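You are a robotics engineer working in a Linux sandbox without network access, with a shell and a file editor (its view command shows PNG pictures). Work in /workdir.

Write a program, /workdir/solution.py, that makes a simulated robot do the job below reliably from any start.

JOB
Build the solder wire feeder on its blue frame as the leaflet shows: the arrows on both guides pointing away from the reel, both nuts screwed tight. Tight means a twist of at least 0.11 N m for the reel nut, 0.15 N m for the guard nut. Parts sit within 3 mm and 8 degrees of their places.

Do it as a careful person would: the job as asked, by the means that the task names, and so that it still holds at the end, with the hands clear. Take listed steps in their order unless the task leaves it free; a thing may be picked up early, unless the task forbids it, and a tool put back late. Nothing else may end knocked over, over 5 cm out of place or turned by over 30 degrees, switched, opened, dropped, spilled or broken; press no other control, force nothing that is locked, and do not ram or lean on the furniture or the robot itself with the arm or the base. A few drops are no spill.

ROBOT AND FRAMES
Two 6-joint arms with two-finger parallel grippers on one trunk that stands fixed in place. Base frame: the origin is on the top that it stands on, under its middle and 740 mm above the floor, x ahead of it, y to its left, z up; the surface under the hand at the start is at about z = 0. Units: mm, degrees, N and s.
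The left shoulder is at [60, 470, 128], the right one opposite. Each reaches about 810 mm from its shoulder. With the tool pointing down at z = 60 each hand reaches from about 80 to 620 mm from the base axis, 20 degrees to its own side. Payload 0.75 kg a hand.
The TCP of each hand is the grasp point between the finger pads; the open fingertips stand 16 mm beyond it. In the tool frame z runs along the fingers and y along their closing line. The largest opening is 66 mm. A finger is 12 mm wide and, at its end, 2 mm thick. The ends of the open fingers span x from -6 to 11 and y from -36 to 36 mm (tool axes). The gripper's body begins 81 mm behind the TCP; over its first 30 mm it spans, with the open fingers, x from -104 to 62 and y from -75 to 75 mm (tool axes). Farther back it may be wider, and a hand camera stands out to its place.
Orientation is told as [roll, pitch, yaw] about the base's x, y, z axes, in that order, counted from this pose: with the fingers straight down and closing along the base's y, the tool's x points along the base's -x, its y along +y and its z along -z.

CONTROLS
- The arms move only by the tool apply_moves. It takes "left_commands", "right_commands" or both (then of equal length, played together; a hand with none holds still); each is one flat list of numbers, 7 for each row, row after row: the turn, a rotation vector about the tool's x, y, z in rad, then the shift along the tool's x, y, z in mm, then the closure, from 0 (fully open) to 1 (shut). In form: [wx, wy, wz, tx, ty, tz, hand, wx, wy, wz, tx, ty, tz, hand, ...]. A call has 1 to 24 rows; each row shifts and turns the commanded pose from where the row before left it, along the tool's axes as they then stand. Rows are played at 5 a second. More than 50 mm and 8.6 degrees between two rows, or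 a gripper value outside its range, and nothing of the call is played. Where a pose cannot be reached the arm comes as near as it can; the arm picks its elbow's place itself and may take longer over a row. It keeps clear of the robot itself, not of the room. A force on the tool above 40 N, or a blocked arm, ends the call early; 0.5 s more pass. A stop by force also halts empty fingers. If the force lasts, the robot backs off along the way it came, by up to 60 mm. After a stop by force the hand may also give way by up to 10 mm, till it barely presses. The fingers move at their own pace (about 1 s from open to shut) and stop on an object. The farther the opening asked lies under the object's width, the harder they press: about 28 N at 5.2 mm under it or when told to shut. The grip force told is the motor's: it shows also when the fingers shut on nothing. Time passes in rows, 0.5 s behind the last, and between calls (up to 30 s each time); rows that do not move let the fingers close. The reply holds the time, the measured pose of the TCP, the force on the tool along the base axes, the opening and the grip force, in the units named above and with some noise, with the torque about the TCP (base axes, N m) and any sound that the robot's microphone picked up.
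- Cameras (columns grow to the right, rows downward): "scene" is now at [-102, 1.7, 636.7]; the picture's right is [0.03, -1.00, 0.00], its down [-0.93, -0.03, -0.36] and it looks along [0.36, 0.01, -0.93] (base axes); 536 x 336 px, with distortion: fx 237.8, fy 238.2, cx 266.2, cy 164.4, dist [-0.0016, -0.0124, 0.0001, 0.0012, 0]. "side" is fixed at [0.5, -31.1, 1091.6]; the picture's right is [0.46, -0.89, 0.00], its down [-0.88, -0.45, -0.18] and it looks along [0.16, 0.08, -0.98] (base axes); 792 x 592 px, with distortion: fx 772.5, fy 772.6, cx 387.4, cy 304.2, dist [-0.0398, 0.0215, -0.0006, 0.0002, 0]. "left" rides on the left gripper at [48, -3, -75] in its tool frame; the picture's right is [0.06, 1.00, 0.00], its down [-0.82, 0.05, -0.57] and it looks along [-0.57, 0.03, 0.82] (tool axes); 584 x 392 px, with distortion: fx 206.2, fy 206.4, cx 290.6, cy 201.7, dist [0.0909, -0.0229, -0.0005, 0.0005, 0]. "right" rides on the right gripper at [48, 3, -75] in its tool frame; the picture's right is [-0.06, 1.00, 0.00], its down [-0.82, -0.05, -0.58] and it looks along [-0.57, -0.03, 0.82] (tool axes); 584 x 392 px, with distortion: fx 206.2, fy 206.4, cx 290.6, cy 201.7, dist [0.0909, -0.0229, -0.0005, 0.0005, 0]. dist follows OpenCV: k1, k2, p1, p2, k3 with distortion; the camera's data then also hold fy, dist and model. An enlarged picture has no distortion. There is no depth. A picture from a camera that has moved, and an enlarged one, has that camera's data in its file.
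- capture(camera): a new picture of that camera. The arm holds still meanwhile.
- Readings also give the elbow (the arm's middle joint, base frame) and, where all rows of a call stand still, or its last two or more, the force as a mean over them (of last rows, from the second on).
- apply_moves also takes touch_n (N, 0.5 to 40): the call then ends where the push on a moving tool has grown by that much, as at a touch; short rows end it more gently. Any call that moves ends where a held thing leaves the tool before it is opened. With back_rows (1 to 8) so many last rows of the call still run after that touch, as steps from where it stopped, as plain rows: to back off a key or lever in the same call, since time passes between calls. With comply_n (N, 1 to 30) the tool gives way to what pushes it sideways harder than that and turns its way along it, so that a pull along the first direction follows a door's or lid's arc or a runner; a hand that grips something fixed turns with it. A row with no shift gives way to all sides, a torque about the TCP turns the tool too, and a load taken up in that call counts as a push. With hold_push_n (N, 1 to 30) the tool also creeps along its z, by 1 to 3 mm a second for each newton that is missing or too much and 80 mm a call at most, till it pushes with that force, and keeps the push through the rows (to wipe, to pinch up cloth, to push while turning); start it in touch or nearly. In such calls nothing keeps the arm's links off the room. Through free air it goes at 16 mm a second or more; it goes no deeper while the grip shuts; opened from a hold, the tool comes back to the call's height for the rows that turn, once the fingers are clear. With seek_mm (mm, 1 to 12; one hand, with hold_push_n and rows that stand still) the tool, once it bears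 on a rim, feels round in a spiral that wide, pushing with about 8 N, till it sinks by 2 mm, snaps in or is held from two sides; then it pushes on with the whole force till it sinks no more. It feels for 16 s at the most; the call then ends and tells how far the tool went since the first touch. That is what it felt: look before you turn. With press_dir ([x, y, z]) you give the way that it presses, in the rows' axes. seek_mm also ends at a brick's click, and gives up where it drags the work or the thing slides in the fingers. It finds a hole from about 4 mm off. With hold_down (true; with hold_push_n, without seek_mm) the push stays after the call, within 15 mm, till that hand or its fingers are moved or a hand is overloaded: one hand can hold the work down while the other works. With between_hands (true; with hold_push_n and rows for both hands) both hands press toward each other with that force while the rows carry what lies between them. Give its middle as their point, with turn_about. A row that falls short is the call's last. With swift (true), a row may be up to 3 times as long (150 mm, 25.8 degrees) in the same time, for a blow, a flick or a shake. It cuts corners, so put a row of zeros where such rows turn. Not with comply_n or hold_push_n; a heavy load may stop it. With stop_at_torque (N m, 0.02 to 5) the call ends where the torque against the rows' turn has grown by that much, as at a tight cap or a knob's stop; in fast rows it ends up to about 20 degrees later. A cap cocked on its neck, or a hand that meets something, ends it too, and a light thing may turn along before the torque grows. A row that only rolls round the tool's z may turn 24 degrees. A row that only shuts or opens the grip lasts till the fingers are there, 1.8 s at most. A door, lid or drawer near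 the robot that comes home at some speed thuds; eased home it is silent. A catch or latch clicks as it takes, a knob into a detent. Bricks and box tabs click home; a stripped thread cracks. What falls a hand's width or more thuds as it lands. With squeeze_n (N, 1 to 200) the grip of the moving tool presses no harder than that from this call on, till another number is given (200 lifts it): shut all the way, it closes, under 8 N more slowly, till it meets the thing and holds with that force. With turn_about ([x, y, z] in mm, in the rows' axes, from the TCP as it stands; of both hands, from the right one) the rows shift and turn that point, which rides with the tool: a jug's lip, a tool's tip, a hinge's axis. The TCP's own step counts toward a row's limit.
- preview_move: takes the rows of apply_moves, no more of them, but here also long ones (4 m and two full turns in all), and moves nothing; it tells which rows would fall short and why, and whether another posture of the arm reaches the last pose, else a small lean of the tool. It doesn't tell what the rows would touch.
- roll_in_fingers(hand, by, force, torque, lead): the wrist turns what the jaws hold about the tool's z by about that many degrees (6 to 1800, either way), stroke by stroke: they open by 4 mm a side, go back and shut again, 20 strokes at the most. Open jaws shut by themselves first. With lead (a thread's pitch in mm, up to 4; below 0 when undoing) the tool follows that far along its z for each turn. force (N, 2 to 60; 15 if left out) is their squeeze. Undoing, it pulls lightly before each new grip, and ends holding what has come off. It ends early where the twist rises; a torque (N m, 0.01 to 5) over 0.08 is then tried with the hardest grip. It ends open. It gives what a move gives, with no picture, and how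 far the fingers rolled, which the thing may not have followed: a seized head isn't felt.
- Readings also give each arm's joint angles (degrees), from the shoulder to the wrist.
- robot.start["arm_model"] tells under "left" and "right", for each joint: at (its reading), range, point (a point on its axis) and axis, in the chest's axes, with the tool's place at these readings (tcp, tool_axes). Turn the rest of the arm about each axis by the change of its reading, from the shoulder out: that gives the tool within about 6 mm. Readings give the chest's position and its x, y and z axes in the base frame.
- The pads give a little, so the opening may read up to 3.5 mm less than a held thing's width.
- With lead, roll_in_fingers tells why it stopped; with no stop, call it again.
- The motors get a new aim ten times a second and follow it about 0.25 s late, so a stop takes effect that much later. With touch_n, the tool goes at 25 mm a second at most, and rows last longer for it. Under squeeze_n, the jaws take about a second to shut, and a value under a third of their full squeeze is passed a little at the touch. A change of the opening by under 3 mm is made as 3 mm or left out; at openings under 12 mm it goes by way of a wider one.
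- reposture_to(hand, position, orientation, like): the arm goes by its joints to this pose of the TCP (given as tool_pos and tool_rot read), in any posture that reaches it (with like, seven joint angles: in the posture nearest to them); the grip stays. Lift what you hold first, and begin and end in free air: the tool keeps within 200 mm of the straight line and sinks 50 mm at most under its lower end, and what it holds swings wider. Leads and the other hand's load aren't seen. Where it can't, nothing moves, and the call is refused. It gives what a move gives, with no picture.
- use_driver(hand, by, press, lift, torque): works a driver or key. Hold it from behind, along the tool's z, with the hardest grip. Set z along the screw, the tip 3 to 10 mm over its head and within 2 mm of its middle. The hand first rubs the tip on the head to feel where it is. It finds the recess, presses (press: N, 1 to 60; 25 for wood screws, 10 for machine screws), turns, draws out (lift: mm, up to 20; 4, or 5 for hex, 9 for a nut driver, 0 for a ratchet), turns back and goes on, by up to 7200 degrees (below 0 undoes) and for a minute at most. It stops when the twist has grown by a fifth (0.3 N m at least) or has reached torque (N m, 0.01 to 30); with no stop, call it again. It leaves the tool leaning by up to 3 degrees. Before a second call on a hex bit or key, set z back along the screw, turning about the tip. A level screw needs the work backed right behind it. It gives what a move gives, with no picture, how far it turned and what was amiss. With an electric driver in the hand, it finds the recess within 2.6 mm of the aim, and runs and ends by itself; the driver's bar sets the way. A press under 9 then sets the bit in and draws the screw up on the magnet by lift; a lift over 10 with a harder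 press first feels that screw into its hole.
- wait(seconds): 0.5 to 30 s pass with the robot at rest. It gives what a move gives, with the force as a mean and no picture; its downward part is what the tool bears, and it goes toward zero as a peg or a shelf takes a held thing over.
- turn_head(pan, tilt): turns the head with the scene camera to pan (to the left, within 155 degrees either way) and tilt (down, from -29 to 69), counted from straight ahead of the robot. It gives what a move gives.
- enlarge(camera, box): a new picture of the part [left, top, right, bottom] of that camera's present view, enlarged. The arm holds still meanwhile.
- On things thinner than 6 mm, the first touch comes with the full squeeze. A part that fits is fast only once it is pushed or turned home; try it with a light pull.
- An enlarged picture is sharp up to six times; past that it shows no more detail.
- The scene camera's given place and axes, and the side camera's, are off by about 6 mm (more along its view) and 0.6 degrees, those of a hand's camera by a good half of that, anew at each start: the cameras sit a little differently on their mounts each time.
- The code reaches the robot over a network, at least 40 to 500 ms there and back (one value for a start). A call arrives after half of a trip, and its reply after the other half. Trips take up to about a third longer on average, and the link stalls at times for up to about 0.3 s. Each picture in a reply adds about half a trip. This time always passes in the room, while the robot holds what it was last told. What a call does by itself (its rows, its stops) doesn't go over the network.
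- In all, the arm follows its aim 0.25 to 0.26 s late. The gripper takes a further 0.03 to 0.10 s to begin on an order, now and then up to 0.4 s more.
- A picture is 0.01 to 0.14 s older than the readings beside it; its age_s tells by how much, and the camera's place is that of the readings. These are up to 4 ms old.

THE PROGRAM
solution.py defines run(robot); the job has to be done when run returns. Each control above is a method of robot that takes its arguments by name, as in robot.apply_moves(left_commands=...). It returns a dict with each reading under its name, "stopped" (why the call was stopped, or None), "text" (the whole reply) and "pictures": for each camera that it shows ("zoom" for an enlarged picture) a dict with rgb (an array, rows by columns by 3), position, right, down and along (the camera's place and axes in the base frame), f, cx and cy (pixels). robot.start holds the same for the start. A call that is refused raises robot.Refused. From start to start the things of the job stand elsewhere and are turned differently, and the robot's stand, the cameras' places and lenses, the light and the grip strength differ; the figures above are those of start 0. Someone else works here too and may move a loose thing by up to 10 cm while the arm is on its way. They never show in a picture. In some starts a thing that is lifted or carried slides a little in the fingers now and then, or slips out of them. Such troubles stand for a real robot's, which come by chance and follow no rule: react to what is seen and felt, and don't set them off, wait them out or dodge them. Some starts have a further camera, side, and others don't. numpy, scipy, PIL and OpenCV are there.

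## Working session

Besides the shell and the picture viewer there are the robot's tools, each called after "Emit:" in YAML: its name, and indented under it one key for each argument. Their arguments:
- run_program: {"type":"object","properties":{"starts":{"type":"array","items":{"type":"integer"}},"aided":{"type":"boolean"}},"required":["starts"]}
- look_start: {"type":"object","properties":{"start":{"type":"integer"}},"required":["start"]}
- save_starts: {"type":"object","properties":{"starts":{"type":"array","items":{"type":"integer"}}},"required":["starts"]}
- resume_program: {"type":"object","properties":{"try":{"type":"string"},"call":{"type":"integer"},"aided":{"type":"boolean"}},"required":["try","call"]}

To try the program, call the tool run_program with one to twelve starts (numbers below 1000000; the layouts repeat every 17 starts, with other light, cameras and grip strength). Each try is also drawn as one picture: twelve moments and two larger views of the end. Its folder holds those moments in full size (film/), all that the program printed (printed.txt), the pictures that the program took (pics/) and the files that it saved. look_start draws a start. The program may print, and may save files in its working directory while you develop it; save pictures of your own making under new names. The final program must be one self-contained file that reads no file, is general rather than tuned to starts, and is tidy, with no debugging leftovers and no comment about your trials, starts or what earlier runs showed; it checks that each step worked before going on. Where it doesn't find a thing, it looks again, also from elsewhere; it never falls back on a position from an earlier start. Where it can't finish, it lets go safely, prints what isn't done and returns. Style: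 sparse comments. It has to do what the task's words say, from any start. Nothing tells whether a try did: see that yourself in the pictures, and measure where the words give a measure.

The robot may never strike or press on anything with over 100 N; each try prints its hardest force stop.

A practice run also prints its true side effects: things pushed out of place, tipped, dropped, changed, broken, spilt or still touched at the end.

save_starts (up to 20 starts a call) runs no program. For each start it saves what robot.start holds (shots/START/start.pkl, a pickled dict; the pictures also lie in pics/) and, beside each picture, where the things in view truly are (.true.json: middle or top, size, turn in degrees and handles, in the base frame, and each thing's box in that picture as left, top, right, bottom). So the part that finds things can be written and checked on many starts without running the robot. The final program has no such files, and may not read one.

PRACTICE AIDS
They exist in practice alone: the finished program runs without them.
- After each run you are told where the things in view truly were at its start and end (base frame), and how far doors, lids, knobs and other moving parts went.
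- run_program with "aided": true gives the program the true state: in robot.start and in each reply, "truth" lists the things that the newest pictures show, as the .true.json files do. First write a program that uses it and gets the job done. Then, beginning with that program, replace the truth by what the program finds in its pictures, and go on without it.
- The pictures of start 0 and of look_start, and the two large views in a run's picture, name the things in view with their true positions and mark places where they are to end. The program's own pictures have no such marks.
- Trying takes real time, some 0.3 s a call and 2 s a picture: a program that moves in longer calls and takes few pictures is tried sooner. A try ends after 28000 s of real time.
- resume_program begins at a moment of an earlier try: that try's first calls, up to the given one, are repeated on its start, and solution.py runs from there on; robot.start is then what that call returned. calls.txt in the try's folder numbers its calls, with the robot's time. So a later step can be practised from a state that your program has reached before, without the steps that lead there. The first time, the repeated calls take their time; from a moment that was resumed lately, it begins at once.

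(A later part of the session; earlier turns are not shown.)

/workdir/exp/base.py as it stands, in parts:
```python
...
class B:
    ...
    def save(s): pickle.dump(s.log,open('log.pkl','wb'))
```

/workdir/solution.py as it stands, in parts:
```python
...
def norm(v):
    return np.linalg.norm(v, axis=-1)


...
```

Emit:
run_program:
  starts: [102,109,110,111,112,113,114,115,116,117,118,119]

```text
start 102: the program ran to its end; ended at 1292 s after 844 calls; force stops 0; side effects: none; picture: runs/039_start102/film.png
truly, at the start (base frame, mm): feeder frame middle [161.0, 27.0, 46.0], turned -93.0 degrees; cork brake disc middle [319.0, 338.0, 6.0], turned 90.0 degrees; wire reel middle [107.0, 189.0, 18.0], turned 138.0 degrees; pinch lever middle [212.0, 419.0, 13.0], turned 114.0 degrees; drive roller middle [306.0, 23.0, 8.0], turned -45.0 degrees; pinch roller middle [98.0, -141.0, 8.0], turned 74.0 degrees; inlet guide middle [8.0, 132.0, 14.0], turned 153.0 degrees; outlet guide middle [219.0, -160.0, 14.0], turned -83.0 degrees; roller guard middle [307.0, -246.0, 7.0], turned -171.0 degrees; reel nut middle [187.0, 242.0, 10.0], turned 171.0 degrees; guard nut middle [42.0, -161.0, 10.0], turned -105.0 degrees; leaflet middle [473.0, 64.0, 133.0], turned -89.0 degrees; terminal block middle [519.0, -298.0, 13.0], turned -95.0 degrees; corner bracket middle [468.0, 504.0, 22.0], turned -92.0 degrees
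truly, at the end (base frame, mm): feeder frame middle [160.0, 29.0, 46.0], turned -93.0 degrees; cork brake disc middle [186.0, 93.0, 38.0], turned 146.0 degrees; wire reel middle [186.0, 93.0, 61.0], turned 163.0 degrees; pinch lever middle [188.0, -11.0, 45.0], turned -93.0 degrees; drive roller middle [146.0, -5.0, 50.0], turned -34.0 degrees; pinch roller middle [173.0, -7.0, 50.0], turned 27.0 degrees; inlet guide middle [162.0, 33.0, 46.0], turned -93.0 degrees; outlet guide middle [157.0, -51.0, 46.0], turned -93.0 degrees; roller guard middle [146.0, -9.0, 69.0], turned -93.0 degrees; reel nut middle [186.0, 93.0, 89.0], turned -133.0 degrees; guard nut middle [113.0, -3.0, 85.0], turned -146.0 degrees; corner bracket middle [468.0, 504.0, 22.0], turned -92.0 degrees; corner bracket middle [467.0, 558.0, 22.0], turned -89.0 degrees; spare bracket bin middle [490.0, 560.0, 35.0], turned -88.0 degrees; corner bracket middle [467.0, 610.0, 22.0], turned -93.0 degrees; corner bracket middle [513.0, 510.0, 22.0], turned -85.0 degrees
Trying again: the roller guard slipped out of the fingers
The feeder is built.

start 109: the program ran to its end; ended at 1453 s after 1049 calls; force stops 0; side effects: none; picture: runs/039_start109/film.png
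truly, at the start (base frame, mm): feeder frame middle [280.0, -30.0, 46.0], turned 85.0 degrees; cork brake disc middle [78.0, 299.0, 6.0], turned 142.0 degrees; wire reel middle [91.0, 51.0, 18.0], turned 3.0 degrees; pinch lever middle [377.0, 321.0, 13.0], turned 59.0 degrees; drive roller middle [120.0, -172.0, 8.0], turned 111.0 degrees; pinch roller middle [139.0, -71.0, 8.0], turned -16.0 degrees; inlet guide middle [265.0, 130.0, 14.0], turned 104.0 degrees; outlet guide middle [293.0, -238.0, 14.0], turned -33.0 degrees; roller guard middle [362.0, -355.0, 7.0], turned -172.0 degrees; reel nut middle [178.0, 185.0, 10.0], turned 32.0 degrees; guard nut middle [197.0, -250.0, 10.0], turned 84.0 degrees; corner bracket middle [517.0, 458.0, 22.0], turned -89.0 degrees; corner bracket middle [517.0, 510.0, 22.0], turned -93.0 degrees; corner bracket middle [518.0, 405.0, 22.0], turned -92.0 degrees; spare bracket bin middle [540.0, 460.0, 35.0], turned -88.0 degrees; corner bracket middle [560.0, 462.0, 22.0], turned -85.0 degrees
truly, at the end (base frame, mm): feeder frame middle [281.0, -34.0, 46.0], turned 83.0 degrees; cork brake disc middle [252.0, -97.0, 38.0], turned -104.0 degrees; wire reel middle [251.0, -97.0, 61.0], turned 12.0 degrees; pinch lever middle [256.0, 7.0, 45.0], turned 83.0 degrees; drive roller middle [296.0, -2.0, 50.0], turned 142.0 degrees; pinch roller middle [270.0, 1.0, 50.0], turned 29.0 degrees; inlet guide middle [279.0, -39.0, 46.0], turned 83.0 degrees; outlet guide middle [289.0, 45.0, 46.0], turned 83.0 degrees; roller guard middle [297.0, 2.0, 69.0], turned 83.0 degrees; reel nut middle [251.0, -97.0, 89.0], turned 11.0 degrees; guard nut middle [330.0, -6.0, 85.0], turned 61.0 degrees; corner bracket middle [517.0,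 458.0, 22.0], turned -89.0 degrees; corner bracket middle [517.0, 510.0, 22.0], turned -93.0 degrees; corner bracket middle [518.0, 405.0, 22.0], turned -92.0 degrees; spare bracket bin middle [540.0, 460.0, 35.0], turned -88.0 degrees; corner bracket middle [560.0, 462.0, 22.0], turned -85.0 degrees
Trying again: the inlet guide lies otherwise than was thought
Trying again: the inlet guide is not where it was
Trying again: the inlet guide lies otherwise than was thought
Trying again: the fingers missed the inlet guide
The feeder is built.

start 110: the program ran to its end; ended at 1299 s after 1016 calls; force stops 0; side effects: none; picture: runs/039_start110/film.png
truly, at the start (base frame, mm): feeder frame middle [223.0, 86.0, 46.0], turned 71.0 degrees; cork brake disc middle [18.0, 296.0, 6.0], turned -83.0 degrees; wire reel middle [369.0, 234.0, 18.0], turned -103.0 degrees; pinch lever middle [214.0, 529.0, 13.0], turned 154.0 degrees; drive roller middle [299.0, -161.0, 8.0], turned 89.0 degrees; pinch roller middle [387.0, -47.0, 8.0], turned 26.0 degrees; inlet guide middle [324.0, -262.0, 14.0], turned -140.0 degrees; outlet guide middle [103.0, -122.0, 14.0], turned 120.0 degrees; roller guard middle [434.0, -196.0, 7.0], turned -20.0 degrees; reel nut middle [254.0, 300.0, 10.0], turned -56.0 degrees; guard nut middle [44.0, -243.0, 10.0], turned 46.0 degrees; leaflet middle [569.0, 137.0, 133.0], turned -94.0 degrees; terminal block middle [619.0, -298.0, 13.0], turned -95.0 degrees
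truly, at the end (base frame, mm): feeder frame middle [222.0, 86.0, 46.0], turned 70.0 degrees; cork brake disc middle [179.0, 31.0, 38.0], turned -90.0 degrees; wire reel middle [179.0, 31.0, 61.0], turned -139.0 degrees; pinch lever middle [206.0, 132.0, 45.0], turned 71.0 degrees; drive roller middle [245.0, 114.0, 50.0], turned 130.0 degrees; pinch roller middle [219.0, 124.0, 50.0], turned 81.0 degrees; inlet guide middle [219.0, 82.0, 46.0], turned 70.0 degrees; outlet guide middle [247.0, 162.0, 46.0], turned 70.0 degrees; roller guard middle [246.0, 118.0, 69.0], turned 70.0 degrees; reel nut middle [179.0, 31.0, 89.0], turned -108.0 degrees; guard nut middle [276.0, 103.0, 85.0], turned 112.0 degrees
The feeder is built.

start 111: the program ran to its end; ended at 877 s after 865 calls; force stops 0; side effects: none; picture: runs/039_start111/film.png
truly, at the start (base frame, mm): feeder frame middle [172.0, -13.0, 46.0], turned 2.0 degrees; cork brake disc middle [375.0, -6.0, 6.0], turned -163.0 degrees; wire reel middle [298.0, 190.0, 18.0], turned -75.0 degrees; pinch lever middle [191.0, 131.0, 13.0], turned 105.0 degrees; drive roller middle [278.0, -330.0, 8.0], turned -47.0 degrees; pinch roller middle [343.0, -173.0, 8.0], turned 86.0 degrees; inlet guide middle [408.0, 87.0, 14.0], turned 149.0 degrees; outlet guide middle [58.0, -189.0, 14.0], turned 92.0 degrees; roller guard middle [257.0, -178.0, 7.0], turned -177.0 degrees; reel nut middle [207.0, 316.0, 10.0], turned -159.0 degrees; guard nut middle [226.0, -376.0, 10.0], turned -109.0 degrees; leaflet middle [555.0, -39.0, 133.0], turned -91.0 degrees; terminal block middle [619.0, -398.0, 13.0], turned -95.0 degrees; terminal block middle [622.0, -471.0, 13.0], turned -85.0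 degrees; terminal block middle [617.0, -539.0, 13.0], turned -91.0 degrees
truly, at the end (base frame, mm): feeder frame middle [171.0, -10.0, 46.0], turned 0.0 degrees; cork brake disc middle [105.0, 12.0, 38.0], turned -108.0 degrees; wire reel middle [105.0, 11.0, 61.0], turned -69.0 degrees; pinch lever middle [209.0, 21.0, 45.0], turned 1.0 degrees; drive roller middle [205.0, -21.0, 50.0], turned -59.0 degrees; pinch roller middle [205.0, 6.0, 50.0], turned 87.0 degrees; inlet guide middle [166.0, -8.0, 46.0], turned 0.0 degrees; outlet guide middle [250.0, -8.0, 46.0], turned 0.0 degrees; roller guard middle [209.0, -22.0, 69.0], turned 0.0 degrees; reel nut middle [105.0, 11.0, 89.0], turned 68.0 degrees; guard nut middle [205.0, -55.0, 85.0], turned 147.0 degrees; corner bracket middle [567.0, 458.0, 22.0], turned -89.0 degrees; corner bracket middle [567.0, 510.0, 22.0], turned -93.0 degrees; corner bracket middle [568.0, 404.0, 22.0], turned -92.0 degrees
Trying again: the guard nut is not where it was
The feeder is built.

start 112: the program ran to its end; ended at 1402 s after 897 calls; force stops 0; side effects: none; picture: runs/039_start112/film.png
truly, at the start (base frame, mm): feeder frame middle [193.0, 83.0, 46.0], turned 166.0 degrees; cork brake disc middle [378.0, 88.0, 6.0], turned 17.0 degrees; wire reel middle [389.0, 278.0, 18.0], turned 125.0 degrees; pinch lever middle [206.0, 428.0, 13.0], turned 102.0 degrees; drive roller middle [374.0, 192.0, 8.0], turned 4.0 degrees; pinch roller middle [328.0, -86.0, 8.0], turned 175.0 degrees; inlet guide middle [262.0, -93.0, 14.0], turned -75.0 degrees; outlet guide middle [197.0, -43.0, 14.0], turned -127.0 degrees; roller guard middle [323.0, -228.0, 7.0], turned -137.0 degrees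; reel nut middle [224.0, 243.0, 10.0], turned -100.0 degrees; guard nut middle [404.0, 1.0, 10.0], turned -153.0 degrees; leaflet middle [565.0, 135.0, 133.0], turned -86.0 degrees; terminal block middle [619.0, -298.0, 13.0], turned -95.0 degrees; terminal block middle [622.0, -371.0, 13.0], turned -85.0 degrees
truly, at the end (base frame, mm): feeder frame middle [193.0, 84.0, 46.0], turned 166.0 degrees; cork brake disc middle [252.0, 47.0, 38.0], turned 3.0 degrees; wire reel middle [252.0, 47.0, 61.0], turned 157.0 degrees; pinch lever middle [149.0, 64.0, 45.0], turned 167.0 degrees; drive roller middle [163.0, 104.0, 50.0], turned -13.0 degrees; pinch roller middle [157.0, 77.0, 50.0], turned -123.0 degrees; inlet guide middle [198.0, 81.0, 46.0], turned 167.0 degrees; outlet guide middle [116.0, 101.0, 46.0], turned 166.0 degrees; roller guard middle [159.0, 105.0, 69.0], turned 166.0 degrees; reel nut middle [252.0, 48.0, 89.0], turned -98.0 degrees; guard nut middle [171.0, 136.0, 85.0], turned -96.0 degrees; corner bracket middle [568.0, 504.0, 22.0], turned -92.0 degrees
Trying again: the pinch lever lies otherwise than was thought
The feeder is built.

start 113: the program ran to its end; ended at 852 s after 787 calls; force stops 0; side effects: none; picture: runs/039_start113/film.png
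truly, at the start (base frame, mm): feeder frame middle [199.0, 65.0, 46.0], turned -99.0 degrees; cork brake disc middle [367.0, 302.0, 6.0], turned 164.0 degrees; wire reel middle [133.0, 247.0, 18.0], turned 125.0 degrees; pinch lever middle [265.0, 389.0, 13.0], turned 47.0 degrees; drive roller middle [258.0, -158.0, 8.0], turned 148.0 degrees; pinch roller middle [250.0, -287.0, 8.0], turned 77.0 degrees; inlet guide middle [31.0, -235.0, 14.0], turned 45.0 degrees; outlet guide middle [205.0, -199.0, 14.0], turned 97.0 degrees; roller guard middle [391.0, -287.0, 7.0], turned 119.0 degrees; reel nut middle [340.0, 214.0, 10.0], turned -158.0 degrees; guard nut middle [41.0, -162.0, 10.0], turned -81.0 degrees; leaflet middle [546.0, 16.0, 133.0], turned -79.0 degrees
truly, at the end (base frame, mm): feeder frame middle [198.0, 65.0, 46.0], turned -98.0 degrees; cork brake disc middle [229.0, 127.0, 38.0], turned -144.0 degrees; wire reel middle [229.0, 128.0, 61.0], turned -93.0 degrees; pinch lever middle [222.0, 23.0, 45.0], turned -98.0 degrees; drive roller middle [182.0, 33.0, 50.0], turned -158.0 degrees; pinch roller middle [208.0, 30.0, 50.0], turned 38.0 degrees; inlet guide middle [201.0, 70.0, 46.0], turned -98.0 degrees; outlet guide middle [189.0, -13.0, 46.0], turned -98.0 degrees; roller guard middle [181.0, 29.0, 69.0], turned -98.0 degrees; reel nut middle [229.0, 128.0, 89.0], turned -61.0 degrees; guard nut middle [149.0, 38.0, 85.0], turned -109.0 degrees
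Trying again: the drive roller is not where it was
The feeder is built.

start 114: the program ran to its end; ended at 1637 s after 1173 calls; force stops 0; side effects: none; picture: runs/039_start114/film.png
truly, at the start (base frame, mm): feeder frame middle [233.0, 133.0, 46.0], turned -92.0 degrees; cork brake disc middle [305.0, 318.0, 6.0], turned 70.0 degrees; wire reel middle [267.0, -52.0, 18.0], turned -93.0 degrees; pinch lever middle [84.0, 118.0, 13.0], turned 62.0 degrees; drive roller middle [133.0, -113.0, 8.0], turned 52.0 degrees; pinch roller middle [326.0, 199.0, 8.0], turned -3.0 degrees; inlet guide middle [347.0, -177.0, 14.0], turned -66.0 degrees; outlet guide middle [394.0, -100.0, 14.0], turned 117.0 degrees; roller guard middle [388.0, -258.0, 7.0], turned -104.0 degrees; reel nut middle [207.0, 422.0, 10.0], turned 173.0 degrees; guard nut middle [221.0, -224.0, 10.0], turned -21.0 degrees; leaflet middle [554.0, 87.0, 133.0], turned -85.0 degrees; terminal block middle [619.0, -298.0, 13.0], turned -95.0 degrees; terminal block middle [622.0, -371.0, 13.0], turned -85.0 degrees; terminal block middle [617.0, -439.0, 13.0], turned -91.0 degrees
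truly, at the end (base frame, mm): feeder frame middle [232.0, 133.0, 46.0], turned -91.0 degrees; cork brake disc middle [255.0, 199.0, 38.0], turned 143.0 degrees; wire reel middle [256.0, 199.0, 61.0], turned -49.0 degrees; pinch lever middle [262.0, 94.0, 45.0], turned -91.0 degrees; drive roller middle [220.0, 100.0, 50.0], turned 89.0 degrees; pinch roller middle [247.0, 98.0, 50.0], turned 117.0 degrees; inlet guide middle [234.0, 138.0, 46.0], turned -91.0 degrees; outlet guide middle [232.0, 54.0, 46.0], turned -91.0 degrees; roller guard middle [220.0, 95.0, 69.0], turned -91.0 degrees; reel nut middle [256.0, 199.0, 89.0], turned -112.0 degrees; guard nut middle [186.0, 100.0, 85.0], turned -22.0 degrees; corner bracket middle [568.0, 504.0, 22.0], turned -92.0 degrees
Trying again: the inlet guide lies otherwise than was thought
Trying again: the frame is not in sight
The feeder is built.

start 115: the program ran to its end; ended at 873 s after 785 calls; force stops 0; side effects: none; picture: runs/039_start115/film.png
truly, at the start (base frame, mm): feeder frame middle [200.0, 79.0, 46.0], turned -1.0 degrees; cork brake disc middle [194.0, 342.0, 6.0], turned 149.0 degrees; wire reel middle [288.0, 339.0, 18.0], turned -62.0 degrees; pinch lever middle [358.0, 499.0, 13.0], turned 138.0 degrees; drive roller middle [203.0, -195.0, 8.0], turned -44.0 degrees; pinch roller middle [189.0, -126.0, 8.0], turned 109.0 degrees; inlet guide middle [56.0, -299.0, 14.0], turned -133.0 degrees; outlet guide middle [55.0, -98.0, 14.0], turned 48.0 degrees; roller guard middle [287.0, -83.0, 7.0], turned -118.0 degrees; reel nut middle [241.0, 184.0, 10.0], turned -88.0 degrees; guard nut middle [197.0, -273.0, 10.0], turned 6.0 degrees; leaflet middle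 [508.0, 198.0, 133.0], turned -92.0 degrees; terminal block middle [569.0, -298.0, 13.0], turned -95.0 degrees; terminal block middle [572.0, -371.0, 13.0], turned -85.0 degrees
truly, at the end (base frame, mm): feeder frame middle [199.0, 77.0, 46.0], turned -2.0 degrees; cork brake disc middle [134.0, 101.0, 38.0], turned -48.0 degrees; wire reel middle [135.0, 102.0, 61.0], turned -169.0 degrees; pinch lever middle [239.0, 107.0, 45.0], turned -2.0 degrees; drive roller middle [233.0, 65.0, 50.0], turned -62.0 degrees; pinch roller middle [234.0, 92.0, 50.0], turned -178.0 degrees; inlet guide middle [194.0, 79.0, 46.0], turned -2.0 degrees; outlet guide middle [279.0, 76.0, 46.0], turned -2.0 degrees; roller guard middle [237.0, 64.0, 69.0], turned -2.0 degrees; reel nut middle [134.0, 102.0, 89.0], turned 180.0 degrees; guard nut middle [232.0, 31.0, 85.0], turned -87.0 degrees; corner bracket middle [518.0, 504.0, 22.0], turned -92.0 degrees; corner bracket middle [517.0, 558.0, 22.0], turned -89.0 degrees; corner bracket middle [517.0, 610.0, 22.0], turned -93.0 degrees; spare bracket bin middle [540.0, 560.0, 35.0], turned -88.0 degrees; corner bracket middle [563.0, 510.0, 22.0], turned -85.0 degrees
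The feeder is built.

start 116: the program ran to its end; ended at 972 s after 764 calls; force stops 0; side effects: none; picture: runs/039_start116/film.png
truly, at the start (base frame, mm): feeder frame middle [181.0, -33.0, 46.0], turned -171.0 degrees; cork brake disc middle [312.0, 277.0, 6.0], turned 151.0 degrees; wire reel middle [376.0, 65.0, 18.0], turned 56.0 degrees; pinch lever middle [59.0, 274.0, 13.0], turned -82.0 degrees; drive roller middle [246.0, -166.0, 8.0], turned -87.0 degrees; pinch roller middle [266.0, -282.0, 8.0], turned -89.0 degrees; inlet guide middle [296.0, 171.0, 14.0], turned -145.0 degrees; outlet guide middle [216.0, -242.0, 14.0], turned 113.0 degrees; roller guard middle [79.0, -310.0, 7.0], turned -137.0 degrees; reel nut middle [378.0, 200.0, 10.0], turned 169.0 degrees; guard nut middle [278.0, -382.0, 10.0], turned 109.0 degrees; leaflet middle [567.0, -35.0, 133.0], turned -95.0 degrees; terminal block middle [619.0, -398.0, 13.0], turned -95.0 degrees; terminal block middle [622.0, -471.0, 13.0], turned -85.0 degrees; terminal block middle [617.0, -539.0, 13.0], turned -91.0 degrees
truly, at the end (base frame, mm): feeder frame middle [183.0, -27.0, 46.0], turned -168.0 degrees; cork brake disc middle [252.0, -35.0, 38.0], turned 164.0 degrees; wire reel middle [252.0, -35.0, 61.0], turned 113.0 degrees; pinch lever middle [152.0, -65.0, 45.0], turned -168.0 degrees; drive roller middle [147.0, -24.0, 50.0], turned 13.0 degrees; pinch roller middle [153.0, -49.0, 50.0], turned -122.0 degrees; inlet guide middle [188.0, -28.0, 46.0], turned -168.0 degrees; outlet guide middle [106.0, -46.0, 46.0], turned -167.0 degrees; roller guard middle [143.0, -24.0, 69.0], turned -168.0 degrees; reel nut middle [252.0, -35.0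, 89.0], turned -163.0 degrees; guard nut middle [140.0, 9.0, 85.0], turned 166.0 degrees; corner bracket middle [567.0, 458.0, 22.0], turned -89.0 degrees; corner bracket middle [567.0, 510.0, 22.0], turned -93.0 degrees
The feeder is built.

start 117: the program ran to its end; ended at 1003 s after 945 calls; force stops 0; side effects: none; picture: runs/039_start117/film.png
truly, at the start (base frame, mm): feeder frame middle [203.0, -74.0, 46.0], turned -175.0 degrees; cork brake disc middle [228.0, 262.0, 6.0], turned -124.0 degrees; wire reel middle [344.0, 62.0, 18.0], turned 45.0 degrees; pinch lever middle [83.0, 134.0, 13.0], turned 87.0 degrees; drive roller middle [203.0, 135.0, 8.0], turned 55.0 degrees; pinch roller middle [319.0, -333.0, 8.0], turned -165.0 degrees; inlet guide middle [180.0, -254.0, 14.0], turned 166.0 degrees; outlet guide middle [363.0, -193.0, 14.0], turned 179.0 degrees; roller guard middle [274.0, -415.0, 7.0], turned 74.0 degrees; reel nut middle [134.0, 224.0, 10.0], turned 92.0 degrees; guard nut middle [265.0, -232.0, 10.0], turned 90.0 degrees; corner bracket middle [517.0, 458.0, 22.0], turned -89.0 degrees; corner bracket middle [517.0, 510.0, 22.0], turned -93.0 degrees; corner bracket middle [518.0, 404.0, 22.0], turned -92.0 degrees; spare bracket bin middle [540.0, 460.0, 35.0], turned -88.0 degrees; corner bracket middle [560.0, 462.0, 22.0], turned -85.0 degrees
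truly, at the end (base frame, mm): feeder frame middle [203.0, -74.0, 46.0], turned -175.0 degrees; cork brake disc middle [271.0, -90.0, 38.0], turned -149.0 degrees; wire reel middle [271.0, -90.0, 61.0], turned -55.0 degrees; pinch lever middle [168.0, -107.0, 45.0], turned -175.0 degrees; drive roller middle [168.0, -65.0, 50.0], turned 4.0 degrees; pinch roller middle [171.0, -92.0, 50.0], turned -144.0 degrees; inlet guide middle [208.0, -75.0, 46.0], turned -175.0 degrees; outlet guide middle [124.0, -82.0, 46.0], turned -176.0 degrees; roller guard middle [164.0, -65.0, 69.0], turned -175.0 degrees; reel nut middle [271.0, -90.0, 89.0], turned 157.0 degrees; guard nut middle [166.0, -32.0, 85.0], turned 139.0 degrees; corner bracket middle [517.0, 458.0, 22.0], turned -89.0 degrees; corner bracket middle [517.0, 510.0, 22.0], turned -93.0 degrees; corner bracket middle [518.0, 404.0, 22.0], turned -92.0 degrees; spare bracket bin middle [540.0, 460.0, 35.0], turned -88.0 degrees; corner bracket middle [560.0, 462.0, 22.0], turned -85.0 degrees
Trying again: the pinch lever slipped out of the fingers
The feeder is built.

start 118: the program ran to its end; ended at 1024 s after 907 calls; force stops 0; side effects: none; picture: runs/039_start118/film.png
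truly, at the start (base frame, mm): feeder frame middle [174.0, 138.0, 46.0], turned -159.0 degrees; cork brake disc middle [144.0, 2.0, 6.0], turned 144.0 degrees; wire reel middle [246.0, 354.0, 18.0], turned 72.0 degrees; pinch lever middle [300.0, 467.0, 13.0], turned -38.0 degrees; drive roller middle [302.0, 12.0, 8.0], turned 22.0 degrees; pinch roller middle [380.0, 173.0, 8.0], turned -14.0 degrees; inlet guide middle [207.0, -113.0, 14.0], turned -179.0 degrees; outlet guide middle [363.0, -43.0, 14.0], turned -143.0 degrees; roller guard middle [387.0, -169.0, 7.0], turned 170.0 degrees; reel nut middle [254.0, 270.0, 10.0], turned -112.0 degrees; guard nut middle [152.0, -218.0, 10.0], turned 85.0 degrees; leaflet middle [579.0, 28.0, 133.0], turned -92.0 degrees; terminal block middle [619.0, -298.0, 13.0], turned -95.0 degrees; corner bracket middle [568.0, 504.0, 22.0], turned -92.0 degrees
truly, at the end (base frame, mm): feeder frame middle [174.0, 138.0, 46.0], turned -159.0 degrees; cork brake disc middle [243.0, 142.0, 38.0], turned 163.0 degrees; wire reel middle [243.0, 141.0, 61.0], turned 122.0 degrees; pinch lever middle [149.0, 96.0, 45.0], turned -159.0 degrees; drive roller middle [138.0, 137.0, 50.0], turned 21.0 degrees; pinch roller middle [147.0, 111.0, 50.0], turned 5.0 degrees; inlet guide middle [179.0, 138.0, 46.0], turned -159.0 degrees; outlet guide middle [100.0, 108.0, 46.0], turned -159.0 degrees; roller guard middle [134.0, 136.0, 69.0], turned -159.0 degrees; reel nut middle [243.0, 141.0, 89.0], turned -108.0 degrees; guard nut middle [126.0, 168.0, 85.0], turned -51.0 degrees
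The feeder is built.

start 119: the program ran to its end; ended at 1057 s after 792 calls; force stops 0; side effects: none; picture: runs/039_start119/film.png
truly, at the start (base frame, mm): feeder frame middle [161.0, 27.0, 46.0], turned -93.0 degrees; cork brake disc middle [319.0, 338.0, 6.0], turned 90.0 degrees; wire reel middle [107.0, 189.0, 18.0], turned 138.0 degrees; pinch lever middle [212.0, 419.0, 13.0], turned 114.0 degrees; drive roller middle [306.0, 23.0, 8.0], turned -45.0 degrees; pinch roller middle [98.0, -141.0, 8.0], turned 74.0 degrees; inlet guide middle [8.0, 132.0, 14.0], turned 153.0 degrees; outlet guide middle [219.0, -160.0, 14.0], turned -83.0 degrees; roller guard middle [307.0, -246.0, 7.0], turned -171.0 degrees; reel nut middle [187.0, 242.0, 10.0], turned 171.0 degrees; guard nut middle [42.0, -161.0, 10.0], turned -105.0 degrees; leaflet middle [473.0, 64.0, 133.0], turned -89.0 degrees; terminal block middle [519.0, -298.0, 13.0], turned -95.0 degrees; terminal block middle [522.0, -371.0, 13.0], turned -85.0 degrees; terminal block middle [517.0, -439.0, 13.0], turned -91.0 degrees
truly, at the end (base frame, mm): feeder frame middle [161.0, 27.0, 46.0], turned -93.0 degrees; cork brake disc middle [186.0, 93.0, 38.0], turned 148.0 degrees; wire reel middle [186.0, 92.0, 61.0], turned 166.0 degrees; pinch lever middle [189.0, -12.0, 45.0], turned -93.0 degrees; drive roller middle [148.0, -6.0, 50.0], turned -93.0 degrees; pinch roller middle [174.0, -7.0, 50.0], turned 26.0 degrees; inlet guide middle [163.0, 32.0, 46.0], turned -93.0 degrees; outlet guide middle [159.0, -52.0, 46.0], turned -93.0 degrees; roller guard middle [147.0, -10.0, 69.0], turned -93.0 degrees; reel nut middle [186.0, 92.0, 89.0], turned -131.0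 degrees; guard nut middle [114.0, -4.0, 85.0], turned -141.0 degrees; corner bracket middle [468.0, 504.0, 22.0], turned -92.0 degrees; corner bracket middle [467.0, 558.0, 22.0], turned -89.0 degrees; spare bracket bin middle [490.0, 560.0, 35.0], turned -88.0 degrees; corner bracket middle [467.0, 610.0, 22.0], turned -93.0 degrees; corner bracket middle [513.0, 510.0, 22.0], turned -85.0 degrees
The feeder is built.
```

```bash
cd /workdir; cmp solution.py /tmp/final_039.py && cmp solution.py runs/039_start119/solution.py && echo "final = tested"; cat > /tmp/chk.py <<'E'
import numpy as np
N='cork reel lever drive pinch inlet outlet guard reelnut guardnut'.split()
D={
102:[(160,29,-93),(186,93,38),(186,93,61),(188,-11,45,-93),(146,-5,50),(173,-7,50),(162,33,46,-93),(157,-51,46,-93),(146,-9,69,-93),(186,93,89),(113,-3,85)],
109:[(281,-34,83),(252,-97,38),(251,-97,61),(256,7,45,83),(296,-2,50),(270,1,50),(279,-39,46,83),(289,45,46,83),(297,2,69,83),(251,-97,89),(330,-6,85)],
110:[(222,86,70),(179,31,38),(179,31,61),(206,132,45,71),(245,114,50),(219,124,50),(219,82,46,70),(247,162,46,70),(246,118,69,70),(179,31,89),(276,103,85)],
111:[(171,-10,0),(105,12,38),(105,11,61),(209,21,45,1),(205,-21,50),(205,6,50),(166,-8,46,0),(250,-8,46,0),(209,-22,69,0),(105,11,89),(205,-55,85)],
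112:[(193,84,166),(252,47,38),(252,47,61),(149,64,45,167),(163,104,50),(157,77,50),(198,81,46,167),(116,101,46,166),(159,105,69,166),(252,48,89),(171,136,85)],
113:[(198,65,-98),(229,127,38),(229,128,61),(222,23,45,-98),(182,33,50),(208,30,50),(201,70,46,-98),(189,-13,46,-98),(181,29,69,-98),(229,128,89),(149,38,85)],
114:[(232,133,-91),(255,199,38),(256,199,61),(262,94,45,-91),(220,100,50),(247,98,50),(234,138,46,-91),(232,54,46,-91),(220,95,69,-91),(256,199,89),(186,100,85)],
115:[(199,77,-2),(134,101,38),(135,102,61),(239,107,45,-2),(233,65,50),(234,92,50),(194,79,46,-2),(279,76,46,-2),(237,64,69,-2),(134,102,89),(232,31,85)],
116:[(183,-27,-168),(252,-35,38),(252,-35,61),(152,-65,45,-168),(147,-24,50),(153,-49,50),(188,-28,46,-168),(106,-46,46,-167),(143,-24,69,-168),(252,-35,89),(140,9,85)],
117:[(203,-74,-175),(271,-90,38),(271,-90,61),(168,-107,45,-175),(168,-65,50),(171,-92,50),(208,-75,46,-175),(124,-82,46,-176),(164,-65,69,-175),(271,-90,89),(166,-32,85)],
118:[(174,138,-159),(243,142,38),(243,141,61),(149,96,45,-159),(138,137,50),(147,111,50),(179,138,46,-159),(100,108,46,-159),(134,136,69,-159),(243,141,89),(126,168,85)],
119:[(161,27,-93),(186,93,38),(186,92,61),(189,-12,45,-93),(148,-6,50),(174,-7,50),(163,32,46,-93),(159,-52,46,-93),(147,-10,69,-93),(186,92,89),(114,-4,85)]}
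seat=np.array([(-66,22,38),(-66,22,61),(38,30.5,45),(34,-11.4,50),(34,14.8,50),(-4.5,2,46),(79,1.5,46),(38,-11.5,69),(-66,22,89),(34,-45,85)])
for s,r in D.items():
    x,y,a=r[0]; c,sn=np.cos(np.radians(a)),np.sin(np.radians(a))
    P=np.array([((p[0]-x)*c+(p[1]-y)*sn,-(p[0]-x)*sn+(p[1]-y)*c,p[2]) for p in r[1:]])
    e=np.linalg.norm(P-seat,axis=1); print(s,'worst',N[e.argmax()],round(e.max(),1),'mm; turn',max(abs(p[3]-a) for p in r[1:] if len(p)==4))
E
python3 /tmp/chk.py; ls runs/039_start114/film; python3 - <<'E'
from PIL import Image, ImageDraw
S=[102,109,110,111,112,113,114,115,116,117,118,119]
im=Image.open('/workdir/runs/039_start114/film.png'); print(im.size)
E
```

```text
final = tested
102 worst pinch 1.3 mm; turn 0
109 worst inlet 0.9 mm; turn 0
110 worst outlet 1.4 mm; turn 1
111 worst pinch 1.2 mm; turn 1
112 worst reelnut 1.3 mm; turn 1
113 worst lever 0.9 mm; turn 0
114 worst pinch 1.1 mm; turn 0
115 worst pinch 1.5 mm; turn 0
116 worst drive 1.1 mm; turn 1
117 worst guard 0.9 mm; turn 1
118 worst pinch 1.1 mm; turn 0
119 worst cork 1.3 mm; turn 0
00_0s.png
01_60s.png
02_128s.png
03_191s.png
04_274s.png
05_377s.png
06_582s.png
07_734s.png
08_938s.png
09_1127s.png
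10_1374s.png
11_1637s.png
(1280, 1000)
```

View /workdir/runs/039_start114/film.png

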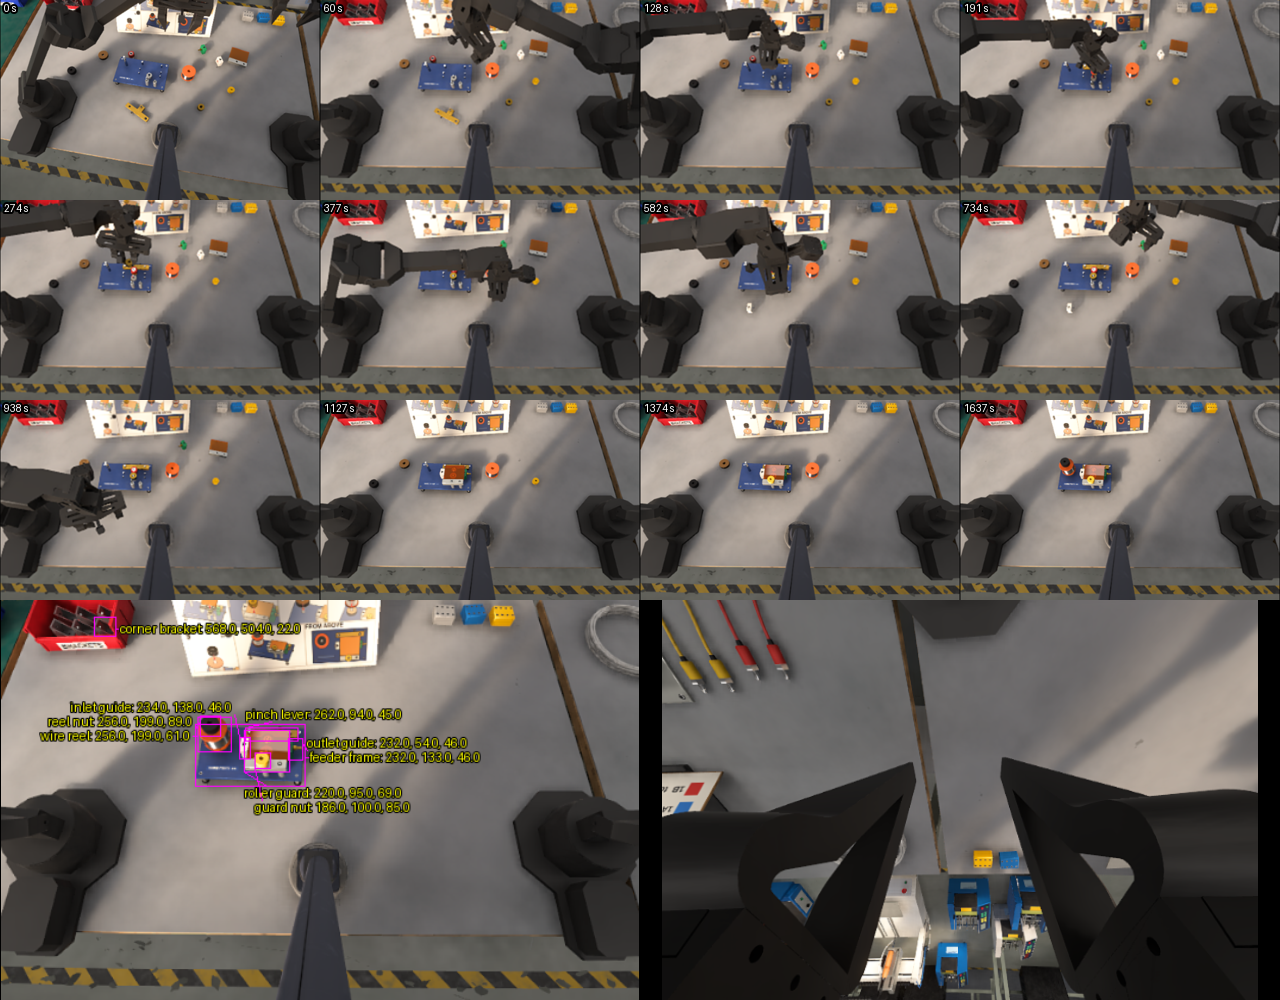

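```bash
cd /workdir; python3 - <<'E'
from PIL import Image, ImageDraw
import glob
S=[102,109,110,111,112,113,114,115,116,117,118,119]
out=Image.new('RGB',(4*480,3*320))
for k,s in enumerate(S):
    im=Image.open(sorted(glob.glob(f'runs/039_start{s}/film/*.png'))[-1]).convert('RGB'); w,h=im.size
    c=im.crop((int(.22*w),int(.05*h),int(.78*w),int(.65*h))).resize((480,320),Image.LANCZOS); ImageDraw.Draw(c).text((4,4),str(s),fill='yellow'); out.paste(c,(k%4*480,k//4*320))
out.save('/tmp/ends.png')
E
grep -n "turn_head" runs/039_start109/calls.txt | tr '\n' ';'; ls runs/039_start109/pics | grep scene.png | tr '\n' ' '
```

```text
7:7 8.5 s turn_head;61:61 100.6 s turn_head;116:116 165.2 s turn_head;171:171 225.3 s turn_head;226:226 285.9 s turn_head;243:243 308.6 s turn_head;260:260 331.7 s turn_head;277:277 354.0 s turn_head;401:401 643.7 s turn_head;465:465 731.7 s turn_head;522:522 789.8 s turn_head;576:576 847.9 s turn_head;729:729 1066.9 s turn_head;765:765 1107.8 s turn_head;823:823 1164.5 s turn_head;882:882 1221.7 s turn_head;918:918 1259.2 s turn_head;000_scene.png 009_scene.png 076_scene.png 138_scene.png 198_scene.png 257_scene.png 275_scene.png 293_scene.png 311_scene.png 445_scene.png 511_scene.png 569_scene.png 624_scene.png 781_scene.png 817_scene.png 875_scene.png 934_scene.png 970_scene.png 
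```

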